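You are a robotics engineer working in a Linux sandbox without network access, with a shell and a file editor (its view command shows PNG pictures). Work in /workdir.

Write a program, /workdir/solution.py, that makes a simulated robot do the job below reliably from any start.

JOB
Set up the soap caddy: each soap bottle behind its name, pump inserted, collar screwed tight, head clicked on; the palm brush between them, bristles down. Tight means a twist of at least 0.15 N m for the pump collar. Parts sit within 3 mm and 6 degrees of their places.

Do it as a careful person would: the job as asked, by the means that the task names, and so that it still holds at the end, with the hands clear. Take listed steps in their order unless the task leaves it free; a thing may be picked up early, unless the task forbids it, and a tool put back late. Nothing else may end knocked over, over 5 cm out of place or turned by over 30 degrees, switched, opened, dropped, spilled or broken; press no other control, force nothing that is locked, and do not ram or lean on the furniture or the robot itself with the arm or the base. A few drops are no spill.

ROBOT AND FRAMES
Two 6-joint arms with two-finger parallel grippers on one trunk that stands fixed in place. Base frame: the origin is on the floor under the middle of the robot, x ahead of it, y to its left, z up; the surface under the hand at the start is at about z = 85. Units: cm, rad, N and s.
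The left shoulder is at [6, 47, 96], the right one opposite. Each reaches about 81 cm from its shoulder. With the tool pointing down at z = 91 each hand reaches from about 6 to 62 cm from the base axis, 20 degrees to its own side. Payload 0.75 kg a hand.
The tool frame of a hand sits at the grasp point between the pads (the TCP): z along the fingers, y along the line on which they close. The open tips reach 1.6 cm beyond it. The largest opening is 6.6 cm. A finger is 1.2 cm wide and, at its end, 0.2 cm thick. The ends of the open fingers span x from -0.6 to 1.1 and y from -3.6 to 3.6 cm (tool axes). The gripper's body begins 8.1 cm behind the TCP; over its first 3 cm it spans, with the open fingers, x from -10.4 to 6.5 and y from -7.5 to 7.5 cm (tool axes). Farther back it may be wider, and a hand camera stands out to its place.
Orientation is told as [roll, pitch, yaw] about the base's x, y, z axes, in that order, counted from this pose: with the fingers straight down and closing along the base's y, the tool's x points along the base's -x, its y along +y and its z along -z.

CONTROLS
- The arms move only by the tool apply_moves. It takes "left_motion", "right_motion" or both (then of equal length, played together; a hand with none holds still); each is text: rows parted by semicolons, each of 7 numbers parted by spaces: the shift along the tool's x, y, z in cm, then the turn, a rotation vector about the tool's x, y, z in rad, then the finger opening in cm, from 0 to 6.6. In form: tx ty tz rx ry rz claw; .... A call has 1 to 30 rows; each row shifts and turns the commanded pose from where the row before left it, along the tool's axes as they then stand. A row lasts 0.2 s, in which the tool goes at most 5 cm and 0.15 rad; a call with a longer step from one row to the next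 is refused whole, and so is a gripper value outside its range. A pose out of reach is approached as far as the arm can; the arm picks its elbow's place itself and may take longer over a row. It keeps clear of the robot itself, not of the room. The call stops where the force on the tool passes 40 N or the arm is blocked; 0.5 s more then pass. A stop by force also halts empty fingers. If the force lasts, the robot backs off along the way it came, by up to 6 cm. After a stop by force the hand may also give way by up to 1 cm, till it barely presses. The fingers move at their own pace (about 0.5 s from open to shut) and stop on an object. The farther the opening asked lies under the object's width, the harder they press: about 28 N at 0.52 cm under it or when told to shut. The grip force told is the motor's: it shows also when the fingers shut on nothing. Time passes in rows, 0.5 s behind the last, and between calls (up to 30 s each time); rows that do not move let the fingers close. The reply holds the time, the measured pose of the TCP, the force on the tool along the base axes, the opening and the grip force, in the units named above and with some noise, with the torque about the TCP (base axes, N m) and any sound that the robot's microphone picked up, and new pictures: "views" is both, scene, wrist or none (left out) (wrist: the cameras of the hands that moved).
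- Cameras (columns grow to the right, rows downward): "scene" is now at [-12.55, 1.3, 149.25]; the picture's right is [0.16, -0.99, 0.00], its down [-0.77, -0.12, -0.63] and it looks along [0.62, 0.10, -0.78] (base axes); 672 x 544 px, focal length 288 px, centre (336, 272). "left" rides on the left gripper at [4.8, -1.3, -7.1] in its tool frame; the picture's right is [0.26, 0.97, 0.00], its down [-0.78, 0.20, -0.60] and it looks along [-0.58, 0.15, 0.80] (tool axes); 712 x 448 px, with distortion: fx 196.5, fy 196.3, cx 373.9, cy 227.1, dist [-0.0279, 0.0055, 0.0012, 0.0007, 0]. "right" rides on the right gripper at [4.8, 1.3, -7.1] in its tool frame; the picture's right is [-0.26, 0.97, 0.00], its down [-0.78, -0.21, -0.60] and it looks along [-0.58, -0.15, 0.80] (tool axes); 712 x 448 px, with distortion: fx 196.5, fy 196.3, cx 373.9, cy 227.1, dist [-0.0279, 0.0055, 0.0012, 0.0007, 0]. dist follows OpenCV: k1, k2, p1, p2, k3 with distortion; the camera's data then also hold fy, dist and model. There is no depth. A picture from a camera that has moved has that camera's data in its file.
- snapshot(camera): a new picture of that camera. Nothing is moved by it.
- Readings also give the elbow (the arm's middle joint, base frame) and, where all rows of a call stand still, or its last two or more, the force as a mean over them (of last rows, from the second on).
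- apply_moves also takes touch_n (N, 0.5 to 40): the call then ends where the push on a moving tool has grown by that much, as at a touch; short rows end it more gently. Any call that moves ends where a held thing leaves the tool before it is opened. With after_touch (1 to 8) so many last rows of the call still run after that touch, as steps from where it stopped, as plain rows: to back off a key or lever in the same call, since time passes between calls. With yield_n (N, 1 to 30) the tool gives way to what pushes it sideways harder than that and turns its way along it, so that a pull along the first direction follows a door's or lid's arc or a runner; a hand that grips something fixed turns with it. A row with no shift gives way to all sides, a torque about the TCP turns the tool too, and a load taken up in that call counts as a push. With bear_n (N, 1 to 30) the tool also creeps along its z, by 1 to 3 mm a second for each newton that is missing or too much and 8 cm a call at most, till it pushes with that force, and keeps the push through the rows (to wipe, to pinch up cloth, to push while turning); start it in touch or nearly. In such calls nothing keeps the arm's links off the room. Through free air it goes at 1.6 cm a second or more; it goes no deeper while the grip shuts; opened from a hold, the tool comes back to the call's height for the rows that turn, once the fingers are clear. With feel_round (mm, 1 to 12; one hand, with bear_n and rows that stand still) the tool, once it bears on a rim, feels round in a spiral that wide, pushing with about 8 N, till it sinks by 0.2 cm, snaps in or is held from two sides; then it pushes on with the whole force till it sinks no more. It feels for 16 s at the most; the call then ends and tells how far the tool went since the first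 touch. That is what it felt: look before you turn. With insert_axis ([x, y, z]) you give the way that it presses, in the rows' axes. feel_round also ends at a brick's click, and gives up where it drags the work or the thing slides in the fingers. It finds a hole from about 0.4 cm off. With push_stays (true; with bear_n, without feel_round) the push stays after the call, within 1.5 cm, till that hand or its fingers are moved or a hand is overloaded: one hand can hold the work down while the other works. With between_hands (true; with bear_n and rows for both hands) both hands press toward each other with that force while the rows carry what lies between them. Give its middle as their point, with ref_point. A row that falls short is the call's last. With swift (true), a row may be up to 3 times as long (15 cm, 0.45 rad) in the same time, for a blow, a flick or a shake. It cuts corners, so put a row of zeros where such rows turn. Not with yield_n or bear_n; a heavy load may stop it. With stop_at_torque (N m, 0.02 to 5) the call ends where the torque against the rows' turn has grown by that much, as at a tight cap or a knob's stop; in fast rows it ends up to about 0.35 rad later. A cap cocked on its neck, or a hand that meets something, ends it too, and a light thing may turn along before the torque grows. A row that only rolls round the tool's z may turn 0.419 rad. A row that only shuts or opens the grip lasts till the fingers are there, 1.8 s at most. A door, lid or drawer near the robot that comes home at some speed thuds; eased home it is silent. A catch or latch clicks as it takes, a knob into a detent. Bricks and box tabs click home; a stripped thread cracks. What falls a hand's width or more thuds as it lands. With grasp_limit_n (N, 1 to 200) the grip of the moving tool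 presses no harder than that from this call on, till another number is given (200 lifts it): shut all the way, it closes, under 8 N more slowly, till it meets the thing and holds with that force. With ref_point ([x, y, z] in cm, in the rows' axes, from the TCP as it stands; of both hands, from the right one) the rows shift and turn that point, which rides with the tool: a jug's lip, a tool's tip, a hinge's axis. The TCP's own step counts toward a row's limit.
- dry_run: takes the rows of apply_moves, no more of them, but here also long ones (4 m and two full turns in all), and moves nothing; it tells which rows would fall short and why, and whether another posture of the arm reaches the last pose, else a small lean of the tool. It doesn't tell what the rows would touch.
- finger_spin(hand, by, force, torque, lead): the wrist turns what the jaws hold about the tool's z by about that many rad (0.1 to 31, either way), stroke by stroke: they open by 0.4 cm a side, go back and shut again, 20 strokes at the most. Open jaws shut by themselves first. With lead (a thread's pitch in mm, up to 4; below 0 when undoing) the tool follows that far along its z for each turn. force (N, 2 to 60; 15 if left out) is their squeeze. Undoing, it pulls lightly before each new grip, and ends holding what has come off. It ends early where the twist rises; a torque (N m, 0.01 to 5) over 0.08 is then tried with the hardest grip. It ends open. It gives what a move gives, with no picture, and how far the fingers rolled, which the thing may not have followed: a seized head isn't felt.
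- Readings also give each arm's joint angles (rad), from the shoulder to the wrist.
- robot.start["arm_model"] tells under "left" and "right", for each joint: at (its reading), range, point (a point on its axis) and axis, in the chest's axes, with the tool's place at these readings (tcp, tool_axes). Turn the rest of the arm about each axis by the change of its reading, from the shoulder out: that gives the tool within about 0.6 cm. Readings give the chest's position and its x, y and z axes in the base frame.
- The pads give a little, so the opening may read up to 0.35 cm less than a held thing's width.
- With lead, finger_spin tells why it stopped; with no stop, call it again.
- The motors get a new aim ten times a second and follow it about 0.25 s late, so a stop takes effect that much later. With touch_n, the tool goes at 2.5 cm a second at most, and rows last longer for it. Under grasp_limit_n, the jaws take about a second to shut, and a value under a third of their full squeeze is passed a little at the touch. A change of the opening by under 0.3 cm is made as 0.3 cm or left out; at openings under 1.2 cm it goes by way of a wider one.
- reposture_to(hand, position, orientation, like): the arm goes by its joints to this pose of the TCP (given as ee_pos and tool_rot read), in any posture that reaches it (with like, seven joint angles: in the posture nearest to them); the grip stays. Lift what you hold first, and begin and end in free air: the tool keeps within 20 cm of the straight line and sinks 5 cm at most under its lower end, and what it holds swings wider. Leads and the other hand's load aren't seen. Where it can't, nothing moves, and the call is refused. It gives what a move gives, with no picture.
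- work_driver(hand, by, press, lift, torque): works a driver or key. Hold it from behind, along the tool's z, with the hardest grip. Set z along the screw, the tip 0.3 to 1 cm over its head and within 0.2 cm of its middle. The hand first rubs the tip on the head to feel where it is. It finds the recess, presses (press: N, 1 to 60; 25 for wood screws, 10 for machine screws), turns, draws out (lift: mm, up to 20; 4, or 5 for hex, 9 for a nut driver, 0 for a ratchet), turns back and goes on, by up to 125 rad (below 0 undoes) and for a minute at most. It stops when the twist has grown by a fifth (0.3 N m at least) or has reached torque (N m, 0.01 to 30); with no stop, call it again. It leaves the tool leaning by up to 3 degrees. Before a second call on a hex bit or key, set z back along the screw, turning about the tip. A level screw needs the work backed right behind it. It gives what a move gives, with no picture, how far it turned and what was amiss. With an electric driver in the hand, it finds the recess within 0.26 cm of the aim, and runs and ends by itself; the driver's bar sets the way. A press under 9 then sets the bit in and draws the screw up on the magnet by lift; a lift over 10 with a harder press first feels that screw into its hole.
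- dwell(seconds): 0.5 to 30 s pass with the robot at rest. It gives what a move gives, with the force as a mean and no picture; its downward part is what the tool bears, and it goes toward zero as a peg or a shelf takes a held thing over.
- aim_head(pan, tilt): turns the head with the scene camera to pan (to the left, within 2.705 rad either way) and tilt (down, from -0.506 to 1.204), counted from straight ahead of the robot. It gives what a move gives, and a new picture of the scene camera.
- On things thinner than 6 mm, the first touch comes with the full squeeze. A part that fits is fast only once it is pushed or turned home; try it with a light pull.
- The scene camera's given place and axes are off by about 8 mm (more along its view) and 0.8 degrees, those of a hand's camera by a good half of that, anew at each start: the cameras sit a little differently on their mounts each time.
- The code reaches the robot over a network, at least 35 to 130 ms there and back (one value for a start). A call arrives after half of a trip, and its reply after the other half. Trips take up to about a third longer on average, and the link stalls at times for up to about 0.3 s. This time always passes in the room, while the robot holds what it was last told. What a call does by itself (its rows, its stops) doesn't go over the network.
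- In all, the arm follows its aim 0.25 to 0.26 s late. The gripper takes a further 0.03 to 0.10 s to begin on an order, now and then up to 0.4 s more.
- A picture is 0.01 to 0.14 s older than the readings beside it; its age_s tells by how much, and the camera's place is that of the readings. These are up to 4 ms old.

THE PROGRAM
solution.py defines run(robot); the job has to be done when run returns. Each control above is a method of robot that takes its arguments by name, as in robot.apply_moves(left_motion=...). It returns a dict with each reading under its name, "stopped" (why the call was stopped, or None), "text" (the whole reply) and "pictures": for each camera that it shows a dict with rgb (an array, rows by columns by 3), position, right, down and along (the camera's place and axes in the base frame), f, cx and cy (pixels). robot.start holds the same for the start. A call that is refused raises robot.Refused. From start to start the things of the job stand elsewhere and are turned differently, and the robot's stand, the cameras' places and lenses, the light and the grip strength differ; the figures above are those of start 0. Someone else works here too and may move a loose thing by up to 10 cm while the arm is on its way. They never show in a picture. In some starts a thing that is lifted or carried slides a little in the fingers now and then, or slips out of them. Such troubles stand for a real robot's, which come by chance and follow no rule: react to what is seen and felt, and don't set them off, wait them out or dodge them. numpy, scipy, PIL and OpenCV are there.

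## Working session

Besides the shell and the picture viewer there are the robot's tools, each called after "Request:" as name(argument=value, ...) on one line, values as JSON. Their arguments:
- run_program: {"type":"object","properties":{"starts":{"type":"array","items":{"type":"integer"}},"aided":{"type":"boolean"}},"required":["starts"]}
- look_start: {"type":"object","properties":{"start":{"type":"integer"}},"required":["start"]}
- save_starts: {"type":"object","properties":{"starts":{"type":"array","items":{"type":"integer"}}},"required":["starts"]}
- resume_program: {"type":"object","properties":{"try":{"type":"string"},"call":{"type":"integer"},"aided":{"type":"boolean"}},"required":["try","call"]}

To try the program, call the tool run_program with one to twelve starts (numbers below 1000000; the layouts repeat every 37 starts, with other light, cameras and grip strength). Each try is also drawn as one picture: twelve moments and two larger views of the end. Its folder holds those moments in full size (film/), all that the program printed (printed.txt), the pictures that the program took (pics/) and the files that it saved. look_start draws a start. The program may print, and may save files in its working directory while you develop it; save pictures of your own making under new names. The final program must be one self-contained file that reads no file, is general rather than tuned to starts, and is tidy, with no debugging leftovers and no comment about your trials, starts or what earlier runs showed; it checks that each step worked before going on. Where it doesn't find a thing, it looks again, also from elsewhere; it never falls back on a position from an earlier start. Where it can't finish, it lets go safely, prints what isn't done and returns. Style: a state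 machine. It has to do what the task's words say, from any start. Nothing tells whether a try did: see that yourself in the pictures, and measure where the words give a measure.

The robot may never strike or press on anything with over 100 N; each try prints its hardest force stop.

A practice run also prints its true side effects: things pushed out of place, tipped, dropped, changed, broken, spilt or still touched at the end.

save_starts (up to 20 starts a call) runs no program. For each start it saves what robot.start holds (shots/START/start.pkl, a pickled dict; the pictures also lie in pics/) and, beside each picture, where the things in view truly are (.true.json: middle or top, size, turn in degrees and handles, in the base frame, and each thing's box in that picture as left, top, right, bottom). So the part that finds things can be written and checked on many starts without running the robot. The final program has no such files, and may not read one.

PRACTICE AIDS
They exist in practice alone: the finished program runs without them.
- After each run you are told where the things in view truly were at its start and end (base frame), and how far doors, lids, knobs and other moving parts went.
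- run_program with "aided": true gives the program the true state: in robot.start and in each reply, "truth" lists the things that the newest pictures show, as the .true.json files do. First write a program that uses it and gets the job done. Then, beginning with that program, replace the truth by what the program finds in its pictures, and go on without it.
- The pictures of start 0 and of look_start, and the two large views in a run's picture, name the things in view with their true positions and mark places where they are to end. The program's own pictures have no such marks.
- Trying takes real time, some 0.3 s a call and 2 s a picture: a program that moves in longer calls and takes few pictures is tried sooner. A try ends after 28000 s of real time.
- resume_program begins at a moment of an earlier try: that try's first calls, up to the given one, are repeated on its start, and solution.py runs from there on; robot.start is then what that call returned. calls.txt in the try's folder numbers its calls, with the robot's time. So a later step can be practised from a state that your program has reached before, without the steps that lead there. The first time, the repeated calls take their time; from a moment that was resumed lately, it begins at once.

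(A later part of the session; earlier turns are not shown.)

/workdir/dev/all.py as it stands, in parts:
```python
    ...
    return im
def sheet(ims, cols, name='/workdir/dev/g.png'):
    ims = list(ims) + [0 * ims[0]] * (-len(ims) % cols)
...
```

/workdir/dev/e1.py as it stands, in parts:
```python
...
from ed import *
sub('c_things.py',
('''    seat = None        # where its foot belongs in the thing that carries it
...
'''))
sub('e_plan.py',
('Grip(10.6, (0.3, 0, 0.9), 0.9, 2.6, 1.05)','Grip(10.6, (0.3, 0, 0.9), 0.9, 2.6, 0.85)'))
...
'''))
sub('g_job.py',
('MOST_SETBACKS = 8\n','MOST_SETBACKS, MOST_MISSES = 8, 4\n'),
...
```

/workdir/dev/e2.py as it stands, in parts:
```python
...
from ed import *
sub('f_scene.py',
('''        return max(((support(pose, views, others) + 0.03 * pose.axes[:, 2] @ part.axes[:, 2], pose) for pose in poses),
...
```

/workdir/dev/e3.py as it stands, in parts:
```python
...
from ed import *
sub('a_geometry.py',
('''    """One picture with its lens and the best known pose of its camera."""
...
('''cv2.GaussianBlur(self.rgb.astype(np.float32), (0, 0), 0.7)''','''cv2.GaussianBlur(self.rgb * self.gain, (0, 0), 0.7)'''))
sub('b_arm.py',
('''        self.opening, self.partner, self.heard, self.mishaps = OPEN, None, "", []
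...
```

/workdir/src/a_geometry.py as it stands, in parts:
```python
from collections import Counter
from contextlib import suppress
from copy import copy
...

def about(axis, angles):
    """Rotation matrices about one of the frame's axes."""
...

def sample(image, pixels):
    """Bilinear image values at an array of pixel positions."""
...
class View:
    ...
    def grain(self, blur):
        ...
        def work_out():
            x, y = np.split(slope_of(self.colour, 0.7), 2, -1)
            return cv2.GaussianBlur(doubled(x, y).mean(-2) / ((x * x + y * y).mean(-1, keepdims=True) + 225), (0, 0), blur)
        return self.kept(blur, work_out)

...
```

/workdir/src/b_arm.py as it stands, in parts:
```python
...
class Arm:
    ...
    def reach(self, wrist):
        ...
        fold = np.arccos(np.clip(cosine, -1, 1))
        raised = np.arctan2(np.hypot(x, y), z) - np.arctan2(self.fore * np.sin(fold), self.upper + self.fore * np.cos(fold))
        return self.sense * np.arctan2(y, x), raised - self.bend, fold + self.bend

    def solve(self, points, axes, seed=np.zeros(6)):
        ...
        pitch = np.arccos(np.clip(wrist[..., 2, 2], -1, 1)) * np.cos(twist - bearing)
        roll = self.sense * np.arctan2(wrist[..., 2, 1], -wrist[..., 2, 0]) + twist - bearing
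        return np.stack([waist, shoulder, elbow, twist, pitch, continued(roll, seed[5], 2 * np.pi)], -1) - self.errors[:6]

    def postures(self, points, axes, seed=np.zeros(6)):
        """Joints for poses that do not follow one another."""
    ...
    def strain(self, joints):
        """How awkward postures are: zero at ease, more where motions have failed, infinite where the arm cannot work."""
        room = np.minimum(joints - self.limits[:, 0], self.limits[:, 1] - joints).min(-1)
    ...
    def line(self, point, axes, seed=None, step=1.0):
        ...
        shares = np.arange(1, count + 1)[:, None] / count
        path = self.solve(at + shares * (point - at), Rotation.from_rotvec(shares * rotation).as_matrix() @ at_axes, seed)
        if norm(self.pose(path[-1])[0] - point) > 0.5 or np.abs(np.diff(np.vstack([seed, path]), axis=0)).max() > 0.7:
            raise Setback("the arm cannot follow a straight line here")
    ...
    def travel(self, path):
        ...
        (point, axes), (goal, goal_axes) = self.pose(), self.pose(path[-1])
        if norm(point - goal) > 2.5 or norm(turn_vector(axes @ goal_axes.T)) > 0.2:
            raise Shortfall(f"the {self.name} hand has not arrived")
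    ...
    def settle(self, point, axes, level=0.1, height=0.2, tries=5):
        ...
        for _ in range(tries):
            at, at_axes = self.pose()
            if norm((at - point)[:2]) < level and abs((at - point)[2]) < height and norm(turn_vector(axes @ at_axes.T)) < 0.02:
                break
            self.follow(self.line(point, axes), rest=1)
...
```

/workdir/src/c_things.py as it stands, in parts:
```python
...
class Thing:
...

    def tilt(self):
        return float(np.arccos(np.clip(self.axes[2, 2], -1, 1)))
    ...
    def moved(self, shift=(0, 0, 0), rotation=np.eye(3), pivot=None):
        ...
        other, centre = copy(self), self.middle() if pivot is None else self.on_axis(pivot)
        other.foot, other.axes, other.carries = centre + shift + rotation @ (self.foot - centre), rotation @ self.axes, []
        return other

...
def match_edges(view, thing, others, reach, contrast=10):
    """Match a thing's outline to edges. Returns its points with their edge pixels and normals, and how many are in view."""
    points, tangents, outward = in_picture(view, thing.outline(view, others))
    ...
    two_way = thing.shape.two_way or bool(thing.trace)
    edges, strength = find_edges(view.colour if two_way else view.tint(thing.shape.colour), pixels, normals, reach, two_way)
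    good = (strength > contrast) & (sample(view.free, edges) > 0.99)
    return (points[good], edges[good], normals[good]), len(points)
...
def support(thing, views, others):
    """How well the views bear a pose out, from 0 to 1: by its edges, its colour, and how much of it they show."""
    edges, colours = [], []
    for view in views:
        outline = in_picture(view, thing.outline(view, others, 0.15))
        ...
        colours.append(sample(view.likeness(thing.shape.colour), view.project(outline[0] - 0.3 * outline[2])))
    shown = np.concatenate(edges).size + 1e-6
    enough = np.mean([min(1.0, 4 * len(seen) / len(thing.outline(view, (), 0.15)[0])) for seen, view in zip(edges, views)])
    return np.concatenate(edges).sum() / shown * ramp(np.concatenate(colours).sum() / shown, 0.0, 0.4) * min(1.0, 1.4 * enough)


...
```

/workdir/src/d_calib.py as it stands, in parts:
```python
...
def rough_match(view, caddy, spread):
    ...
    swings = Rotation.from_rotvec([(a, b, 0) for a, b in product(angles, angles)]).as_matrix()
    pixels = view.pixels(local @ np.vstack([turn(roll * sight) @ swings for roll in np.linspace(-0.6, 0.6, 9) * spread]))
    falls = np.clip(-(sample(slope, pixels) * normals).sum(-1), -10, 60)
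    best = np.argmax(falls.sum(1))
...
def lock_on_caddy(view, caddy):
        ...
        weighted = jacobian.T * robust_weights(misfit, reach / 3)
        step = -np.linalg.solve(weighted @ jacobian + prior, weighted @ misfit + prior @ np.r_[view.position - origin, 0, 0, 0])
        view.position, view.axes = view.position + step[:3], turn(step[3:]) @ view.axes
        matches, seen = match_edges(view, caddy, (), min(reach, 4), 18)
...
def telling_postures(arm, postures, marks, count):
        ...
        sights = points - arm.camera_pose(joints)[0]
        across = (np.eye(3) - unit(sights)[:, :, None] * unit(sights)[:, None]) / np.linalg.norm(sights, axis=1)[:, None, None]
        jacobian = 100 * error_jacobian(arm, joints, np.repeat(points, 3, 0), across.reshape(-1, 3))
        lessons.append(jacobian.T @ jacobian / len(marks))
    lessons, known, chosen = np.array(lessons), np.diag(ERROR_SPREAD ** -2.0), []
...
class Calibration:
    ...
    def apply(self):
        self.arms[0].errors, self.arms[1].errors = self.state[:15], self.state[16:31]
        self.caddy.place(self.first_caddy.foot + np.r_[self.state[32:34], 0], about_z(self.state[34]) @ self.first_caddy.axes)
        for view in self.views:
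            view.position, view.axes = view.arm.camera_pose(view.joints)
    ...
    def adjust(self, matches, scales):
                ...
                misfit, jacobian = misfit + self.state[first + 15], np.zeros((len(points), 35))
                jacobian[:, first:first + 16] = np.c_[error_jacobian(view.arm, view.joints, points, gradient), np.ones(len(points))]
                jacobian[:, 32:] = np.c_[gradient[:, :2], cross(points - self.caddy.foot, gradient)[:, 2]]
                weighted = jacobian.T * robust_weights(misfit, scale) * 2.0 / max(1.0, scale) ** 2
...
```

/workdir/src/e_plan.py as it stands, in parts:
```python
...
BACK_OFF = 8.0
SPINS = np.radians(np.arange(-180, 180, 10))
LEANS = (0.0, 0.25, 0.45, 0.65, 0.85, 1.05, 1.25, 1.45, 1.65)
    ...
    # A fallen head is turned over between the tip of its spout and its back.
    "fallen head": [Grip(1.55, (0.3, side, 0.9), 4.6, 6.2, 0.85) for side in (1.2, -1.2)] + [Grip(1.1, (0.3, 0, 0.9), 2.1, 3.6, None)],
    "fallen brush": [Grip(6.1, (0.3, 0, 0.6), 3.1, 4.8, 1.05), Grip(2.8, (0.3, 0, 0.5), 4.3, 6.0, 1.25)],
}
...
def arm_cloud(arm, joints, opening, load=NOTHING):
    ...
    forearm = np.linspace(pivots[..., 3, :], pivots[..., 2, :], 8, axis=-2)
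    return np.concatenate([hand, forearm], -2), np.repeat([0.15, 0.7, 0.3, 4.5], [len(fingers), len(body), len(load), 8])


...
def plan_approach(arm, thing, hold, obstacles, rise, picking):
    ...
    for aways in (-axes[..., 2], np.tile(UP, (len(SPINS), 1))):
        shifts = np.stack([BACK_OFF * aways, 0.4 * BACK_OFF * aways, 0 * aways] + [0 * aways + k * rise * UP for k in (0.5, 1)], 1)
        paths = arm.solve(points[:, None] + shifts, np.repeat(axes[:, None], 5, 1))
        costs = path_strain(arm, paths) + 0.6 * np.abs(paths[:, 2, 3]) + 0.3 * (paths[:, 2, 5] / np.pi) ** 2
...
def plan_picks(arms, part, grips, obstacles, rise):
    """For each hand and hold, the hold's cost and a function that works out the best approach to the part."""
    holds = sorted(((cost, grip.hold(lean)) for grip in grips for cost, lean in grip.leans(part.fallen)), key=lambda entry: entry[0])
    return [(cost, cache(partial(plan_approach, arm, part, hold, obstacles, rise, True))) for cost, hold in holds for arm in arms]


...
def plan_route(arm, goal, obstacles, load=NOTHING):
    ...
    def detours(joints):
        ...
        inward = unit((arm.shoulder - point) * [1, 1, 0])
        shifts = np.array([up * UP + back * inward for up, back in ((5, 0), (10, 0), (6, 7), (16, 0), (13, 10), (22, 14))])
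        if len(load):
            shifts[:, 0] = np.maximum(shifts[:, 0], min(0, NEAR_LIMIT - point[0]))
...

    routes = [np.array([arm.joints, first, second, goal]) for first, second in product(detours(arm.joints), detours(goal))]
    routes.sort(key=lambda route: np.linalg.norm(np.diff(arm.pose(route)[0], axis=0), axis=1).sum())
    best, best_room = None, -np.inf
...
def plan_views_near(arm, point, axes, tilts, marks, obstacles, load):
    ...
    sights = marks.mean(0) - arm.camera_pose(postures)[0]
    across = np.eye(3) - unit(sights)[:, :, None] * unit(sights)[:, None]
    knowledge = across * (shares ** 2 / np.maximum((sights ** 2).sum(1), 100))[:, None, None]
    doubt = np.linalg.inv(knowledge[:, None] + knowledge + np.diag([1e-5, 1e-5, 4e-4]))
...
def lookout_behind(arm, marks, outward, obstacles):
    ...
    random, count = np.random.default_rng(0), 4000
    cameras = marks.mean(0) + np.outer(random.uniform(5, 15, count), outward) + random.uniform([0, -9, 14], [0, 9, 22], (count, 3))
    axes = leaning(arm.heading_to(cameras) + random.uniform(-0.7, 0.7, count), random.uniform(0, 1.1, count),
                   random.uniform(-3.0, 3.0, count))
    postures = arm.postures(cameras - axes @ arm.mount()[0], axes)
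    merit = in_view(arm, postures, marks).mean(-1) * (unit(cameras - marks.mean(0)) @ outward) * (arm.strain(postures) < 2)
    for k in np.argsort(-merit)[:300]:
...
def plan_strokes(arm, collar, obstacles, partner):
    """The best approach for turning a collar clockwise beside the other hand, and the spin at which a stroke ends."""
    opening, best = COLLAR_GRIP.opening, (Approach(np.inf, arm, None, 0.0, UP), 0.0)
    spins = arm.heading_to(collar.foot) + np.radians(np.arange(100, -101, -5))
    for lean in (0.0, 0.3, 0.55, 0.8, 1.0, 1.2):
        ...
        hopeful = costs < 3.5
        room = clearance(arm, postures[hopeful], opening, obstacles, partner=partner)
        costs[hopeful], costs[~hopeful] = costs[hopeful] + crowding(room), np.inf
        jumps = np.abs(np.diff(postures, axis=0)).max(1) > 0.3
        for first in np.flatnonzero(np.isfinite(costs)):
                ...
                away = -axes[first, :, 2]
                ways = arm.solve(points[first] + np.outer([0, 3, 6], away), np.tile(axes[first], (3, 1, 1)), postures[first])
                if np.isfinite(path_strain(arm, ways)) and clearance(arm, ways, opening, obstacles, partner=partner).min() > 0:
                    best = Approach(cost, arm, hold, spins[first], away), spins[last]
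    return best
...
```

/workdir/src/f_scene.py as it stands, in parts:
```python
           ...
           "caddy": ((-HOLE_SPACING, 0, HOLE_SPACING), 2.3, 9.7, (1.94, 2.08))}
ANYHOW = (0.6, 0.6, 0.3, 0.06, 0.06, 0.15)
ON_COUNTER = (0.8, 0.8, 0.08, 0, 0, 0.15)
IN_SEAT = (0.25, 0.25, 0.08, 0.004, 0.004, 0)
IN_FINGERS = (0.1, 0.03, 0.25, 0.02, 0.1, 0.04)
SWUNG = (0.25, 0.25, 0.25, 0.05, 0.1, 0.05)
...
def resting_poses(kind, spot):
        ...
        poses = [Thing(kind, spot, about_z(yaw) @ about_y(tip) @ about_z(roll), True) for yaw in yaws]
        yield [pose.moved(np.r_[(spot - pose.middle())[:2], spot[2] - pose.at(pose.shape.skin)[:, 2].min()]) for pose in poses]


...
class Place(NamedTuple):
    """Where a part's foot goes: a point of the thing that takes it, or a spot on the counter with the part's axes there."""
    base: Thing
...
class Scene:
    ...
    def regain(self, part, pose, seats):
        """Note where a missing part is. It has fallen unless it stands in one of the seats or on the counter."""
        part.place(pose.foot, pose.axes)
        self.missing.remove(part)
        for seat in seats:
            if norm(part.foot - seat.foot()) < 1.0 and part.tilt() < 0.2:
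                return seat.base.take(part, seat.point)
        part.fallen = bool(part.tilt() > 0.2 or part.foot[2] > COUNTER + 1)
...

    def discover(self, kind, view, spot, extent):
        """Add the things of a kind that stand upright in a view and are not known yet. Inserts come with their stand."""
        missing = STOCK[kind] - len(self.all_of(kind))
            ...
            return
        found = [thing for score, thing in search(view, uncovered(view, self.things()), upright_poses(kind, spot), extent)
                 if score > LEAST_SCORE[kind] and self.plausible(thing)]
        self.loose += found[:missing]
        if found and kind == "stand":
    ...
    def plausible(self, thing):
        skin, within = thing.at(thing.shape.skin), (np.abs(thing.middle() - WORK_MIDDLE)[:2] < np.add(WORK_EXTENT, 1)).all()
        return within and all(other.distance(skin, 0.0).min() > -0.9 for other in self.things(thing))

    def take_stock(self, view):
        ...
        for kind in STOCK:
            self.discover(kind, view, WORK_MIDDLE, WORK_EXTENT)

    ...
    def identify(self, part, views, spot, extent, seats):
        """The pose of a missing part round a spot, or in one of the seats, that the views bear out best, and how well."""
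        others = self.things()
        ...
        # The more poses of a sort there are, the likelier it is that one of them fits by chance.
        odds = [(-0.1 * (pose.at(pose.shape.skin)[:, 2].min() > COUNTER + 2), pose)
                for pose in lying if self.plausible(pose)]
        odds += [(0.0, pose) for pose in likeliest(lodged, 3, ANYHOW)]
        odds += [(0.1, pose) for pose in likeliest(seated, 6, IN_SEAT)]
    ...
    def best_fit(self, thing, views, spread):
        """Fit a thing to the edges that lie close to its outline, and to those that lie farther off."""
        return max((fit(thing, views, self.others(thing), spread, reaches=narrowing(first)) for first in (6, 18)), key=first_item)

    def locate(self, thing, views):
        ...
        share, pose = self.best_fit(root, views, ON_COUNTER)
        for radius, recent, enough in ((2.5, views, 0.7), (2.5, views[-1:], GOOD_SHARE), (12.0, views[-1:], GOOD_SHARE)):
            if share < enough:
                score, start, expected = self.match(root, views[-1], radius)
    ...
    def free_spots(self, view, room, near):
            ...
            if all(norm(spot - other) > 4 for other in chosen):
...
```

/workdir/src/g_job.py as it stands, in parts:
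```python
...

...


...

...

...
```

```bash
cd /workdir; cp -r src src_bak_031b; cat > /tmp/t1.py <<'E'
import sys; sys.path.insert(0,'/workdir/dev')
from ed import *
sub('a_geometry.py',
('from collections import Counter\n','''"""Sets up the soap caddy with two arms.

The program first finds the caddy with the head's camera, and calibrates both arms and their cameras on its edges.
It keeps a model of the things on the counter, which it fits to close views before each grasp and each placing.
Each bottle goes behind its name and gets its pump insert and its collar, which one hand screws tight while the
other holds the bottle. Then the heads are clicked on, and the brush is set between the bottles.
A part that has been moved, has slid or has fallen is sought, stood up again if need be, and taken anew.

Lengths are in cm and angles in rad, in the base frame unless said otherwise. The state machine is the class Job.
"""

from collections import Counter
'''),
('''            return cv2.GaussianBlur(doubled(x, y).mean(-2) / ((x * x + y * y).mean(-1, keepdims=True) + 225), (0, 0), blur)
''','''            strength = (x * x + y * y).mean(-1, keepdims=True)
            return cv2.GaussianBlur(doubled(x, y).mean(-2) / (strength + 225), (0, 0), blur)
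'''))
sub('b_arm.py',
('''        raised = np.arctan2(np.hypot(x, y), z) - np.arctan2(self.fore * np.sin(fold), self.upper + self.fore * np.cos(fold))
        return self.sense * np.arctan2(y, x), raised - self.bend, fold + self.bend
''','''        spread = np.arctan2(self.fore * np.sin(fold), self.upper + self.fore * np.cos(fold))
        return self.sense * np.arctan2(y, x), np.arctan2(np.hypot(x, y), z) - spread - self.bend, fold + self.bend
'''),
('''        roll = self.sense * np.arctan2(wrist[..., 2, 1], -wrist[..., 2, 0]) + twist - bearing
        return np.stack([waist, shoulder, elbow, twist, pitch, continued(roll, seed[5], 2 * np.pi)], -1) - self.errors[:6]
''','''        roll = self.sense * np.arctan2(wrist[..., 2, 1], -wrist[..., 2, 0]) + twist - bearing
        roll = continued(roll, seed[5], 2 * np.pi)
        return np.stack([waist, shoulder, elbow, twist, pitch, roll], -1) - self.errors[:6]
'''),
('How awkward postures are: zero at ease, more where motions have failed, infinite where the arm cannot work.','How awkward postures are: zero at ease, more where motions have failed, infinite where unworkable.'),
('''        path = self.solve(at + shares * (point - at), Rotation.from_rotvec(shares * rotation).as_matrix() @ at_axes, seed)
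''','''        turned = Rotation.from_rotvec(shares * rotation).as_matrix() @ at_axes
        path = self.solve(at + shares * (point - at), turned, seed)
'''),
('''            at, at_axes = self.pose()
            if norm((at - point)[:2]) < level and abs((at - point)[2]) < height and norm(turn_vector(axes @ at_axes.T)) < 0.02:
''','''            at, at_axes = self.pose()
            if norm((at - point)[:2]) < level and abs((at - point)[2]) < height and angle_between(axes, at_axes) < 0.02:
'''),
('norm(turn_vector(axes @ goal_axes.T)) > 0.2','angle_between(axes, goal_axes) > 0.2'))
sub('a_geometry.py',('''def about(axis, angles):''','''def angle_between(first, second):
    """The angle of the turn that takes one set of axes to another."""
    return norm(turn_vector(first @ second.T))


def about(axis, angles):'''))
sub('c_things.py',
('''        other.foot, other.axes, other.carries = centre + shift + rotation @ (self.foot - centre), rotation @ self.axes, []
''','''        other.foot, other.axes = centre + shift + rotation @ (self.foot - centre), rotation @ self.axes
        other.carries = []
'''),
("Match a thing's outline to edges. Returns its points with their edge pixels and normals, and how many are in view.","Match a thing's outline to edges. Returns points with their edge pixels and normals, and how many are in view."),
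('''    edges, strength = find_edges(view.colour if two_way else view.tint(thing.shape.colour), pixels, normals, reach, two_way)
''','''    image = view.colour if two_way else view.tint(thing.shape.colour)
    edges, strength = find_edges(image, pixels, normals, reach, two_way)
'''),
('''    edges, colours = [], []
''','''    edges, colours, shown = [], [], []
'''),
('''    shown = np.concatenate(edges).size + 1e-6
    enough = np.mean([min(1.0, 4 * len(seen) / len(thing.outline(view, (), 0.15)[0])) for seen, view in zip(edges, views)])
    return np.concatenate(edges).sum() / shown * ramp(np.concatenate(colours).sum() / shown, 0.0, 0.4) * min(1.0, 1.4 * enough)
''','''        shown.append(min(1.0, 4 * len(pixels) / len(thing.outline(view, (), 0.15)[0])))
    edge, colour = (np.concatenate(values).sum() / max(1, sum(map(len, values))) for values in (edges, colours))
    return edge * ramp(colour, 0.0, 0.4) * min(1.0, 1.4 * np.mean(shown))
'''))
sub('d_calib.py',
('''    pixels = view.pixels(local @ np.vstack([turn(roll * sight) @ swings for roll in np.linspace(-0.6, 0.6, 9) * spread]))
''','''    rolls = np.linspace(-0.6, 0.6, 9) * spread
    pixels = view.pixels(local @ np.vstack([turn(roll * sight) @ swings for roll in rolls]))
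'''),
('''        step = -np.linalg.solve(weighted @ jacobian + prior, weighted @ misfit + prior @ np.r_[view.position - origin, 0, 0, 0])
''','''        pull = weighted @ misfit + prior @ np.r_[view.position - origin, 0, 0, 0]
        step = -np.linalg.solve(weighted @ jacobian + prior, pull)
'''),
('''        across = (np.eye(3) - unit(sights)[:, :, None] * unit(sights)[:, None]) / np.linalg.norm(sights, axis=1)[:, None, None]
        jacobian = 100 * error_jacobian(arm, joints, np.repeat(points, 3, 0), across.reshape(-1, 3))
''','''        gradient = across(sights) / np.linalg.norm(sights, axis=1)[:, None, None]
        jacobian = 100 * error_jacobian(arm, joints, np.repeat(points, 3, 0), gradient.reshape(-1, 3))
'''),
('''        self.caddy.place(self.first_caddy.foot + np.r_[self.state[32:34], 0], about_z(self.state[34]) @ self.first_caddy.axes)
''','''        shift, rotation = np.r_[self.state[32:34], 0], about_z(self.state[34])
        self.caddy.place(self.first_caddy.foot + shift, rotation @ self.first_caddy.axes)
'''),
('''                jacobian[:, first:first + 16] = np.c_[error_jacobian(view.arm, view.joints, points, gradient), np.ones(len(points))]
''','''                jacobian[:, first:first + 15] = error_jacobian(view.arm, view.joints, points, gradient)
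                jacobian[:, first + 15] = 1.0
'''))
sub('a_geometry.py',('''def sample(image, pixels):''','''def across(sights):
    """For each line of sight, the projection on to the plane across it."""
    return np.eye(3) - unit(sights)[:, :, None] * unit(sights)[:, None]


def sample(image, pixels):'''))
sub('e_plan.py',
('''for side in (1.2, -1.2)] + [Grip(1.1, (0.3, 0, 0.9), 2.1, 3.6, None)],
''','''XX'''),
('''[Grip(1.55, (0.3, side, 0.9), 4.6, 6.2, 0.85) XX''','''[Grip(1.55, (0.3, 1.2, 0.9), 4.6, 6.2, 0.85), Grip(1.55, (0.3, -1.2, 0.9), 4.6, 6.2, 0.85),
                    Grip(1.1, (0.3, 0, 0.9), 2.1, 3.6, None)],
'''),
('''    return np.concatenate([hand, forearm], -2), np.repeat([0.15, 0.7, 0.3, 4.5], [len(fingers), len(body), len(load), 8])
''','''    needs = np.repeat([0.15, 0.7, 0.3, 4.5], [len(fingers), len(body), len(load), 8])
    return np.concatenate([hand, forearm], -2), needs
'''),
('''        shifts = np.stack([BACK_OFF * aways, 0.4 * BACK_OFF * aways, 0 * aways] + [0 * aways + k * rise * UP for k in (0.5, 1)], 1)
''','''        shifts = np.stack([back * BACK_OFF * aways + up * rise * UP
                           for back, up in ((1, 0), (0.4, 0), (0, 0), (0, 0.5), (0, 1))], 1)
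'''),
('''    holds = sorted(((cost, grip.hold(lean)) for grip in grips for cost, lean in grip.leans(part.fallen)), key=lambda entry: entry[0])
    return [(cost, cache(partial(plan_approach, arm, part, hold, obstacles, rise, True))) for cost, hold in holds for arm in arms]
''','''    holds = [(cost, grip.hold(lean)) for grip in grips for cost, lean in grip.leans(part.fallen)]
    return [(cost, cache(partial(plan_approach, arm, part, hold, obstacles, rise, True)))
            for cost, hold in sorted(holds, key=first_item) for arm in arms]
'''),
('''        shifts = np.array([up * UP + back * inward for up, back in ((5, 0), (10, 0), (6, 7), (16, 0), (13, 10), (22, 14))])
''','''        shifts = np.array([up * UP + back * inward for up, back in DETOURS])
'''),
('''SPINS = np.radians''','''# How far up, and how far back toward the shoulder, a route may begin or end.
DETOURS = ((5, 0), (10, 0), (6, 7), (16, 0), (13, 10), (22, 14))
SPINS = np.radians'''),
('''    routes = [np.array([arm.joints, first, second, goal]) for first, second in product(detours(arm.joints), detours(goal))]
''','''    routes = [np.array([arm.joints, *stops, goal]) for stops in product(detours(arm.joints), detours(goal))]
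'''),
('''    across = np.eye(3) - unit(sights)[:, :, None] * unit(sights)[:, None]
    knowledge = across * ''','''    knowledge = across(sights) * '''),
('''    cameras = marks.mean(0) + np.outer(random.uniform(5, 15, count), outward) + random.uniform([0, -9, 14], [0, 9, 22], (count, 3))
''','''    sights = np.outer(random.uniform(5, 15, count), outward) + random.uniform([0, -9, 14], [0, 9, 22], (count, 3))
    cameras = marks.mean(0) + sights
'''),
('(unit(cameras - marks.mean(0)) @ outward)','(unit(sights) @ outward)'),
('''                ways = arm.solve(points[first] + np.outer([0, 3, 6], away), np.tile(axes[first], (3, 1, 1)), postures[first])
                if np.isfinite(path_strain(arm, ways)) and clearance(arm, ways, opening, obstacles, partner=partner).min() > 0:
''','''                stops = points[first] + np.outer([0, 3, 6], away)
                path = arm.solve(stops, np.tile(axes[first], (3, 1, 1)), postures[first])
                if np.isfinite(path_strain(arm, path)) and room_at(path).min() > 0:
'''),
('''    opening, best = COLLAR_GRIP.opening, (Approach(np.inf, arm, None, 0.0, UP), 0.0)
''','''    room_at = partial(clearance, arm, opening=COLLAR_GRIP.opening, obstacles=obstacles, partner=partner)
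    best = Approach(np.inf, arm, None, 0.0, UP), 0.0
'''),
('''        room = clearance(arm, postures[hopeful], opening, obstacles, partner=partner)
        costs[hopeful], costs[~hopeful] = costs[hopeful] + crowding(room), np.inf
''','''        costs[hopeful], costs[~hopeful] = costs[hopeful] + crowding(room_at(postures[hopeful])), np.inf
'''))
sub('f_scene.py',
('''        yield [pose.moved(np.r_[(spot - pose.middle())[:2], spot[2] - pose.at(pose.shape.skin)[:, 2].min()]) for pose in poses]
''','''        yield [pose.moved(spot - np.r_[pose.middle()[:2], pose.lowest()]) for pose in poses]
'''),
('''        odds = [(-0.1 * (pose.at(pose.shape.skin)[:, 2].min() > COUNTER + 2), pose)
                for pose in lying if self.plausible(pose)]
''','''        odds = [(-0.1 * (pose.lowest() > COUNTER + 2), pose) for pose in lying if self.plausible(pose)]
'''),
("Where a part's foot goes: a point of the thing that takes it, or a spot on the counter with the part's axes there.","Where a part's foot goes: a point of the thing that takes it, or a spot on the counter, with its axes there."),
("Add the things of a kind that stand upright in a view and are not known yet. Inserts come with their stand.","Add the unknown things of a kind that stand upright in a view. Inserts come with their stand."),
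('''        found = [thing for score, thing in search(view, uncovered(view, self.things()), upright_poses(kind, spot), extent)
                 if score > LEAST_SCORE[kind] and self.plausible(thing)]
''','''        found = search(view, uncovered(view, self.things()), upright_poses(kind, WORK_MIDDLE), WORK_EXTENT)
        found = [thing for score, thing in found if score > LEAST_SCORE[kind] and self.plausible(thing)]
'''),
('def discover(self, kind, view, spot, extent):','def discover(self, kind, view):'),
('self.discover(kind, view, WORK_MIDDLE, WORK_EXTENT)','self.discover(kind, view)'),
('''        skin, within = thing.at(thing.shape.skin), (np.abs(thing.middle() - WORK_MIDDLE)[:2] < np.add(WORK_EXTENT, 1)).all()
        return within and all(other.distance(skin, 0.0).min() > -0.9 for other in self.things(thing))
''','''        """Whether a pose lies in the work area and cuts into no other thing."""
        within = (np.abs(thing.middle() - WORK_MIDDLE)[:2] < np.add(WORK_EXTENT, 1)).all()
        return within and all(other.distance(thing.surface(), 0.0).min() > -0.9 for other in self.things(thing))
'''),
("The pose of a missing part round a spot, or in one of the seats, that the views bear out best, and how well.","Of a missing part's poses round a spot or in the seats: how well the best one is borne out, and that pose."),
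('''        return max((fit(thing, views, self.others(thing), spread, reaches=narrowing(first)) for first in (6, 18)), key=first_item)
''','''        fits = [fit(thing, views, self.others(thing), spread, reaches=narrowing(first)) for first in (6, 18)]
        return max(fits, key=first_item)
'''),
('''        for radius, recent, enough in ((2.5, views, 0.7), (2.5, views[-1:], GOOD_SHARE), (12.0, views[-1:], GOOD_SHARE)):
''','''        retries = (2.5, views, 0.7), (2.5, views[-1:], GOOD_SHARE), (12.0, views[-1:], GOOD_SHARE)
        for radius, recent, enough in retries:
'''),
('''        discs = spots[:, None] + np.vstack([circle(0, radius, np.linspace(0, 6.2, 20)) for radius in np.linspace(0.8, room, 4)])
        rooms = cKDTree(np.vstack([thing.at(thing.shape.skin)[:, :2] for thing in self.things()])).query(spots[:, :2])[0]
        bare, chosen = (sample(view.colour, view.project(discs)).max((1, 2)) < 105) & (rooms > room), []
        for spot in spots[bare][np.argsort((np.linalg.norm(spots[:, :2] - near, axis=1) - 4 * np.minimum(rooms, 10))[bare])]:
''','''        disc = np.vstack([circle(0, radius, np.linspace(0, 6.2, 20)) for radius in np.linspace(0.8, room, 4)])
        rooms = cKDTree(np.vstack([thing.surface()[:, :2] for thing in self.things()])).query(spots[:, :2])[0]
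        bare = (sample(view.colour, view.project(spots[:, None] + disc)).max((1, 2)) < 105) & (rooms > room)
        costs, chosen = np.linalg.norm(spots[:, :2] - near, axis=1) - 4 * np.minimum(rooms, 10), []
        for spot in spots[bare][np.argsort(costs[bare])]:
'''),
('''    free = uncovered(view, [other for other in others if norm(other.middle() - view.position) < norm(caddy.foot - view.position) + 5])
    for end in (1, -1):
        patch = view.project(caddy.at([[end * x, face, z] for x in np.arange(4.0, 10.6, 0.1) for z in np.linspace(1.0, 2.0, 5)]))
        lettered, seen = np.repeat(np.abs(np.arange(4.0, 10.6, 0.1) - HOLE_SPACING) < 2.1, 5), sample(free, patch) > 0.99
''','''    free = uncovered(view, [other for other in others if norm(other.middle() - view.position) < norm(eye) + 5])
    panel = np.array(list(product(np.arange(4.0, 10.6, 0.1), [face], np.linspace(1.0, 2.0, 5))))
    for end in (1, -1):
        patch = view.project(caddy.at(panel * [end, 1, 1]))
        lettered, seen = np.abs(panel[:, 0] - HOLE_SPACING) < 2.1, sample(free, patch) > 0.99
'''))
sub('c_things.py',('''    def tilt(self):''','''    def surface(self):
        return self.at(self.shape.skin)

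    def lowest(self):
        return self.surface()[:, 2].min()

    def tilt(self):'''))
sub('g_job.py',
('''        return f"{self.action} the {self.kind}" + (f" of the {self.bottle}" if self.bottle not in ("", self.kind) else "")
''','''        owner = "" if self.bottle in ("", self.kind) else f" of the {self.bottle}"
        return f"{self.action} the {self.kind}{owner}"
'''),
('''        seats += [Place(stand, hole) for stand in self.scene.all_of("stand") for hole in STAND_HOLES if "insert" in kinds]
''','''        if "insert" in kinds:
            seats += [Place(self.scene.one("stand"), hole) for hole in STAND_HOLES]
'''),
('''            reply = self.robot.aim_head(pan=float(np.arctan2(offset[1], offset[0])), tilt=float(np.arcsin(-unit(offset)[2])))
''','''            pan, tilt = np.arctan2(offset[1], offset[0]), np.arcsin(-unit(offset)[2])
            reply = self.robot.aim_head(pan=float(pan), tilt=float(tilt))
'''),
('"""Plan to stand a fallen part on a free spot; or else to lay it on its side there, or to bring it there as it lies."""','"""Plan to stand a fallen part on a free spot; or else to lay it on its side, or as it lies, on one."""'),
('''        spots, others = self.scene.free_spots(self.overview, 5.0 + part.shape.height / 4, near)[:7], self.scene.things(part)
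''','''        spots = self.scene.free_spots(self.overview, 5.0 + part.shape.height / 4, near)[:7]
        others = self.scene.things(part)
'''),
('''                    way = plan_transfer(picks, Thing(part.kind, spot), others, 2.0, lambda hold: hold.laid(attitude(hold), part.shape))
''','''                    way = plan_transfer(picks, Thing(part.kind, spot), others, 2.0,
                                        lambda hold: hold.laid(attitude(hold), part.shape))
'''),
('''        for spot in [part.middle(), *hints, *(seat.foot() for seat in seats), *product((38, 58), (0, 20, -20, 40), [0])]:
''','''        for spot in [part.middle(), *hints, *(seat.foot() for seat in seats), *SEARCH_SPOTS]:
'''),
('''HOPEFUL, CONVINCING =''','''SEARCH_SPOTS = list(product((38, 58), (0, 20, -20, 40)))
HOPEFUL, CONVINCING ='''),
("Measure from the side, with the other hand's camera, how a part that was taken up lying hangs in the fingers.","Measure with the other hand's camera how a part that was taken up lying hangs in the fingers."),
('''        postures, shares = lookouts(other, part.at(part.shape.skin[::8]), others + [part], point[2] - 6, self.setbacks[self.step])
''','''        postures, shares = lookouts(other, part.surface()[::8], others + [part], point[2] - 6, self.setbacks[self.step])
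'''),
('''            starts = [part.moved(rotation=turn(swing * axes[:, 1]), pivot=pivot) for swing in np.arange(-0.5, 0.51, 0.1)]
''','''            starts = [part.moved(rotation=turn(swing * axes[:, 1]), pivot=pivot) for swing in np.arange(-5, 6) / 10]
'''),
('''                part.place(pose.foot, pose.axes)
                self.hold, self.likeness = Hold(self.hold.grip, part.local(point), part.axes.T @ axes), traced(part, views[0])
''','''                self.note_hold(part, pose, self.hold.grip)
                self.likeness = traced(part, views[0])
'''),
('''        part.place(pose.foot, pose.axes)
        self.hold = Hold(self.hold.grip, part.local(point), part.axes.T @ axes)
''','''        self.note_hold(part, pose, self.hold.grip)

    def note_hold(self, part, pose, grip):
        """Note the pose in which the hand holds a part."""
        point, axes = self.way.arm.pose()
        part.place(pose.foot, pose.axes)
        self.hold = Hold(grip, part.local(point), part.axes.T @ axes)
'''),
('''        part.place(pose.foot, pose.axes)
        self.scene.remove(part)
        self.scene.held, self.hold = part, Hold(grip, part.local(point), part.axes.T @ axes)
        self.likeness = traced(part, view)
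''','''        self.note_hold(part, pose, grip)
        self.scene.remove(part)
        self.scene.held, self.likeness = part, traced(part, view)
'''),
('''            way = plan_approach(arm, self.goal(), self.final_hold(), self.scene.things(), self.entry_depth() + 2.0, False)
''','''            way = self.way_to_place(2.0)
'''),
('''        way = plan_approach(arm, self.goal(), self.final_hold(), self.scene.things(), depth + 1.5, False)
''','''        way = self.way_to_place(1.5)
'''),
('''    def carry(self):''','''    def way_to_place(self, headroom):
        rise = self.entry_depth() + headroom
        return plan_approach(self.way.arm, self.goal(), self.final_hold(), self.scene.things(), rise, False)

    def carry(self):'''),
('''        _, pose = max((fit(part.moved(rise * UP), [view], others, (0.15, 0.15, 0.2, 0.02, 0.02, 0.05)) for rise in (0, 0.6, 1.5)),
                          key=lambda result: result[0] - 0.1 * abs(result[1].foot[2] - part.foot[2]))
''','''        fits = [fit(part.moved(rise * UP), [view], others, JUST_SEATED) for rise in (0, 0.6, 1.5)]
        _, pose = max(fits, key=lambda result: result[0] - 0.1 * abs(result[1].foot[2] - part.foot[2]))
'''),
('thing.at(thing.shape.skin) for thing in self.scene.held.family()','thing.surface() for thing in self.scene.held.family()'),
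('norm(turn_vector(pose.axes @ held.axes.T))','angle_between(pose.axes, held.axes)'),
('norm(turn_vector(axes @ planned_axes.T))','angle_between(axes, planned_axes)'),
('max(results, key=lambda result: result[0])','max(results, key=first_item)'),
('(way.cost + onward.cost, way, place), key=lambda entry: entry[0])','(way.cost + onward.cost, way, place), key=first_item)'),
('min(options, key=lambda option: option[0])','min(options, key=first_item)'))
sub('f_scene.py',('''IN_FINGERS =''','''JUST_SEATED = (0.15, 0.15, 0.2, 0.02, 0.02, 0.05)
IN_FINGERS ='''),('''ANYHOW =''','''# How far a thing may shift along, and turn about, three axes when it is fitted to pictures.
ANYHOW ='''))
E
python3 /tmp/t1.py; bash dev/build.sh;  awk 'length>120{print FILENAME":"FNR": "$0}' src/*.py | sed 's/^src\///' | cut -c1-220; cat dev/x9.py | head -40
```

```text
# offline dry planning of the whole job from the true layouts
from off import *
from lay import layout
from multiprocessing import Pool
def world(k):
    W=true_things(layout(k)); ins=[t for t in W if t.kind=='insert']; W=[t for t in W if t.kind!='insert']
    if not any(t.kind=='stand' for t in W):
        d=unit(ins[0].foot-ins[1].foot); W.append(Thing('stand',np.r_[(ins[0].foot+ins[1].foot)[:2]/2,85],about_z(np.arctan2(d[1],d[0]))))
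    st=[t for t in W if t.kind=='stand'][0]
    for h in STAND_HOLES: st.take(Thing('insert',h),h)
    return W
def make(k):
    st=pickle.load(open(f'../shots/{k}/start.pkl','rb')); j=Job(Still(st))
    for a in j.arms:
        p=np.array([33,42*a.side,116.]); a.joints=a.postures(p,leaning(a.heading_to(p),.3))
    j.scene.loose=world(k); j.overview=View(st['pictures']['scene']); cad=j.scene.one('caddy')
    j.name_views=[None]; old=A.name_evidence; A.name_evidence=lambda *a:-1.0; j.read_names(); A.name_evidence=old
    return j
def one(k):
    j=make(k); out=f'{k:2d} '; t0=time.time(); total=0
    for _ in range(24):
        try:
            st=j.choose()
            if st is State.FINISH: break
            if st is State.PLAN: st=j.plan()
        except Setback as e: out+=f'XXX {e}'; break
        if st is State.BRACE:
            j.seated(j.step).fast=True; out+=f'T{j.twist.cost:.0f} '; continue
        p,w=j.part,j.way; j.scene.remove(p); p.set_aside=p.kind!=j.step.kind; p.fast=p.kind=='head' and bool(j.place.base)
        if j.place.base: j.place.base.take(p,j.place.point)
        else: p.straighten(j.place.point); j.scene.loose.append(p)
        if 'bottle' in p.kind or w.cost>6 or not j.place.base: out+=f"{p.kind[:2]}{'*'*(not j.place.base or p.set_aside)}{w.arm.name[0].upper()}{np.arccos(-w.hold.axes[2,2]):.1f}/{w.cost:.0f} "
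        total+=w.cost
    return out+'sum %.0f'%total
if __name__=='__main__':
    if len(sys.argv)>1:
        g=BOTTLE_GRIP._replace(height=float(sys.argv[1])); GRIPS['dish bottle']=GRIPS['hand bottle']=[g]
    print('\n'.join(Pool(2).map(one,[int(a) for a in sys.argv[2:]] or range(37))))
```

```bash
cd /workdir; cat > dev/lint.py <<'E'
import ast, builtins, re, glob, symtable
src=''.join(open(f).read() for f in sorted(glob.glob('/workdir/src/*.py'))); top=symtable.symtable(src,'s','exec')
G={s.get_name() for s in top.get_symbols() if s.is_assigned() or s.is_imported() or s.is_namespace()}|set(dir(builtins))
def walk(t):
    for s in t.get_symbols():
        if s.is_global() and s.is_referenced() and s.get_name() not in G: print('undefined',s.get_name(),t.get_name())
        if t.get_type()=='function' and s.is_local() and not s.is_referenced() and s.get_name() not in('_','self') and not s.get_name().startswith('.') and not any(c for c in alls(t) if s.get_name() in [q.get_name() for q in c.get_symbols() if q.is_free()]): print('unused local',s.get_name(),t.get_name())
    for c in t.get_children(): walk(c)
def alls(t): return [x for c in t.get_children() for x in [c]+alls(c)]
walk(top)
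names={n.name for n in ast.walk(ast.parse(src)) if isinstance(n,(ast.FunctionDef,ast.ClassDef))}|{s.get_name() for s in top.get_symbols() if s.is_assigned() or s.is_imported()}|set(re.findall(r'self\.(\w+)',src))
for n in sorted(names):
    if len(re.findall(r'\b'+n+r'\b',src))<2 and not n.startswith('__') and n.upper()+' = auto' not in src: print('used once',n)
print('long',[k+1 for k,l in enumerate(src.split('\n')) if len(l)>120], 'lines',src.count('\n'))
E
python3 dev/lint.py; cd dev; timeout 560 python3 x9.py 2>&1 | cut -c1-150
```

```text
unused local gap finger_corners
unused local side finger_corners
unused local z finger_corners
unused local inner finger_corners
unused local outer finger_corners
unused local straight sweep
unused local side view_in
unused local around __init__
unused local step box_points
unused local view cover
unused local spaced in_picture
unused local first narrowing
unused local sight rough_match
unused local swings rough_match
unused local spread solve
unused local opening finger_points
unused local rise plan_approach
unused local arms plan_picks
unused local part plan_picks
unused local obstacles plan_picks
unused local rise plan_picks
unused local inward detours
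unused local spot upright_poses
unused local spot resting_poses
unused local roll resting_poses
unused local level lodged_poses
unused local pivot lodged_poses
unused local left_out things
unused local kind all_of
unused local thing lineage
unused local thing others
unused local extent guesses
unused local free guesses
unused local spot identify
unused local extent identify
unused local spread likeliest
unused local thing best_fit
unused local views best_fit
unused local spread best_fit
unused local end read_names
unused local in_use spare_parts
unused local hold lambda
unused local pivot gauge
long [] lines 2278
 0 diL0.5/0 T5 haL1.2/3 co*L0.3/1 T10 sum 14
 1 diL0.5/0 T5 haL0.5/0 T7 sum 9
 2 diL0.5/0 T5 haL0.8/2 T5 sum 11
 3 diL0.5/0 T6 haL0.6/1 T5 sum 13
 4 diL0.5/0 T8 haL0.8/1 T6 sum 10
 5 haL0.5/0 T7 diL0.6/1 T9 sum 15
 6 diL0.5/0 di*L0.8/2 T3 diL0.8/2 haL0.6/1 ha*L0.6/1 T3 haL0.6/1 sum 19
 7 haL0.5/1 T5 diL0.5/0 T6 sum 10
 8 diL0.5/0 T6 haL0.5/0 T8 sum 9
 9 diL0.5/0 T5 haL1.2/2 T7 sum 12
10 diL0.3/0 T5 haL0.6/1 T6 sum 11
11 diL0.5/0 T5 haL0.6/1 T6 sum 10
12 diL0.5/0 T6 haL0.5/0 T3 br*R0.6/0 sum 10
13 diL0.5/0 T6 haL0.6/0 T9 sum 11
14 diL0.6/1 T8 haL1.1/3 ha*R0.6/1 T2 haR0.6/1 sum 21
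15 diL0.5/0 T4 haL0.5/0 T8 sum 10
16 diL0.5/0 T6 haL0.6/0 T6 sum 13
17 diL0.5/0 di*L0.8/2 T3 diL0.8/2 haL0.5/0 T7 sum 14
18 diL0.5/0 di*L1.2/1 T3 diL1.2/1 haL0.6/0 T9 sum 15
19 diL0.5/0 T6 haL0.5/0 T3 heL0.6/8 sum 17
20 diL0.5/0 T6 haL0.5/0 T7 sum 8
21 diL0.5/0 T5 haL0.8/1 T5 sum 12
22 diL0.5/0 di*L0.6/2 T4 diL0.6/2 haL0.5/0 T4 sum 14
23 diL0.5/0 T4 haL0.5/1 T3 sum 11
24 diL0.5/0 T5 haL0.6/1 T5 sum 9
25 haL0.5/0 T4 diL0.6/1 T4 sum 10
26 diL0.5/0 T5 haL0.8/1 T6 he*R0.0/3 sum 16
27 diL0.5/0 T5 haL0.8/1 T4 sum 9
28 diL0.5/0 T6 haL1.1/2 ha*L1.1/2 T4 haL1.1/2 sum 18
29 diL0.5/0 T4 haL0.6/1 T6 sum 10
30 diL0.5/0 di*L0.6/2 T3 diL0.6/2 haL0.5/0 ha*L0.6/1 T3 haL0.6/1 sum 16
31 diL0.5/0 T6 haL0.5/0 T8 sum 9
32 diL0.5/0 T4 haL0.6/1 T7 sum 11
33 diL0.5/0 T5 haL0.8/1 T5 sum 10
34 diL0.5/0 T5 haL0.5/0 T7 sum 10
35 diL0.5/0 di*L0.8/1 T4 diL0.8/1 haL0.5/0 T10 sum 12
36 diL0.5/0 T5 haL0.8/2 T6 sum 9
```

```bash
cd /workdir; bash dev/build.sh "$(cat dev/inject.py)" "DROPS, SEED = 2, 2"
```

```text
(no output)
```

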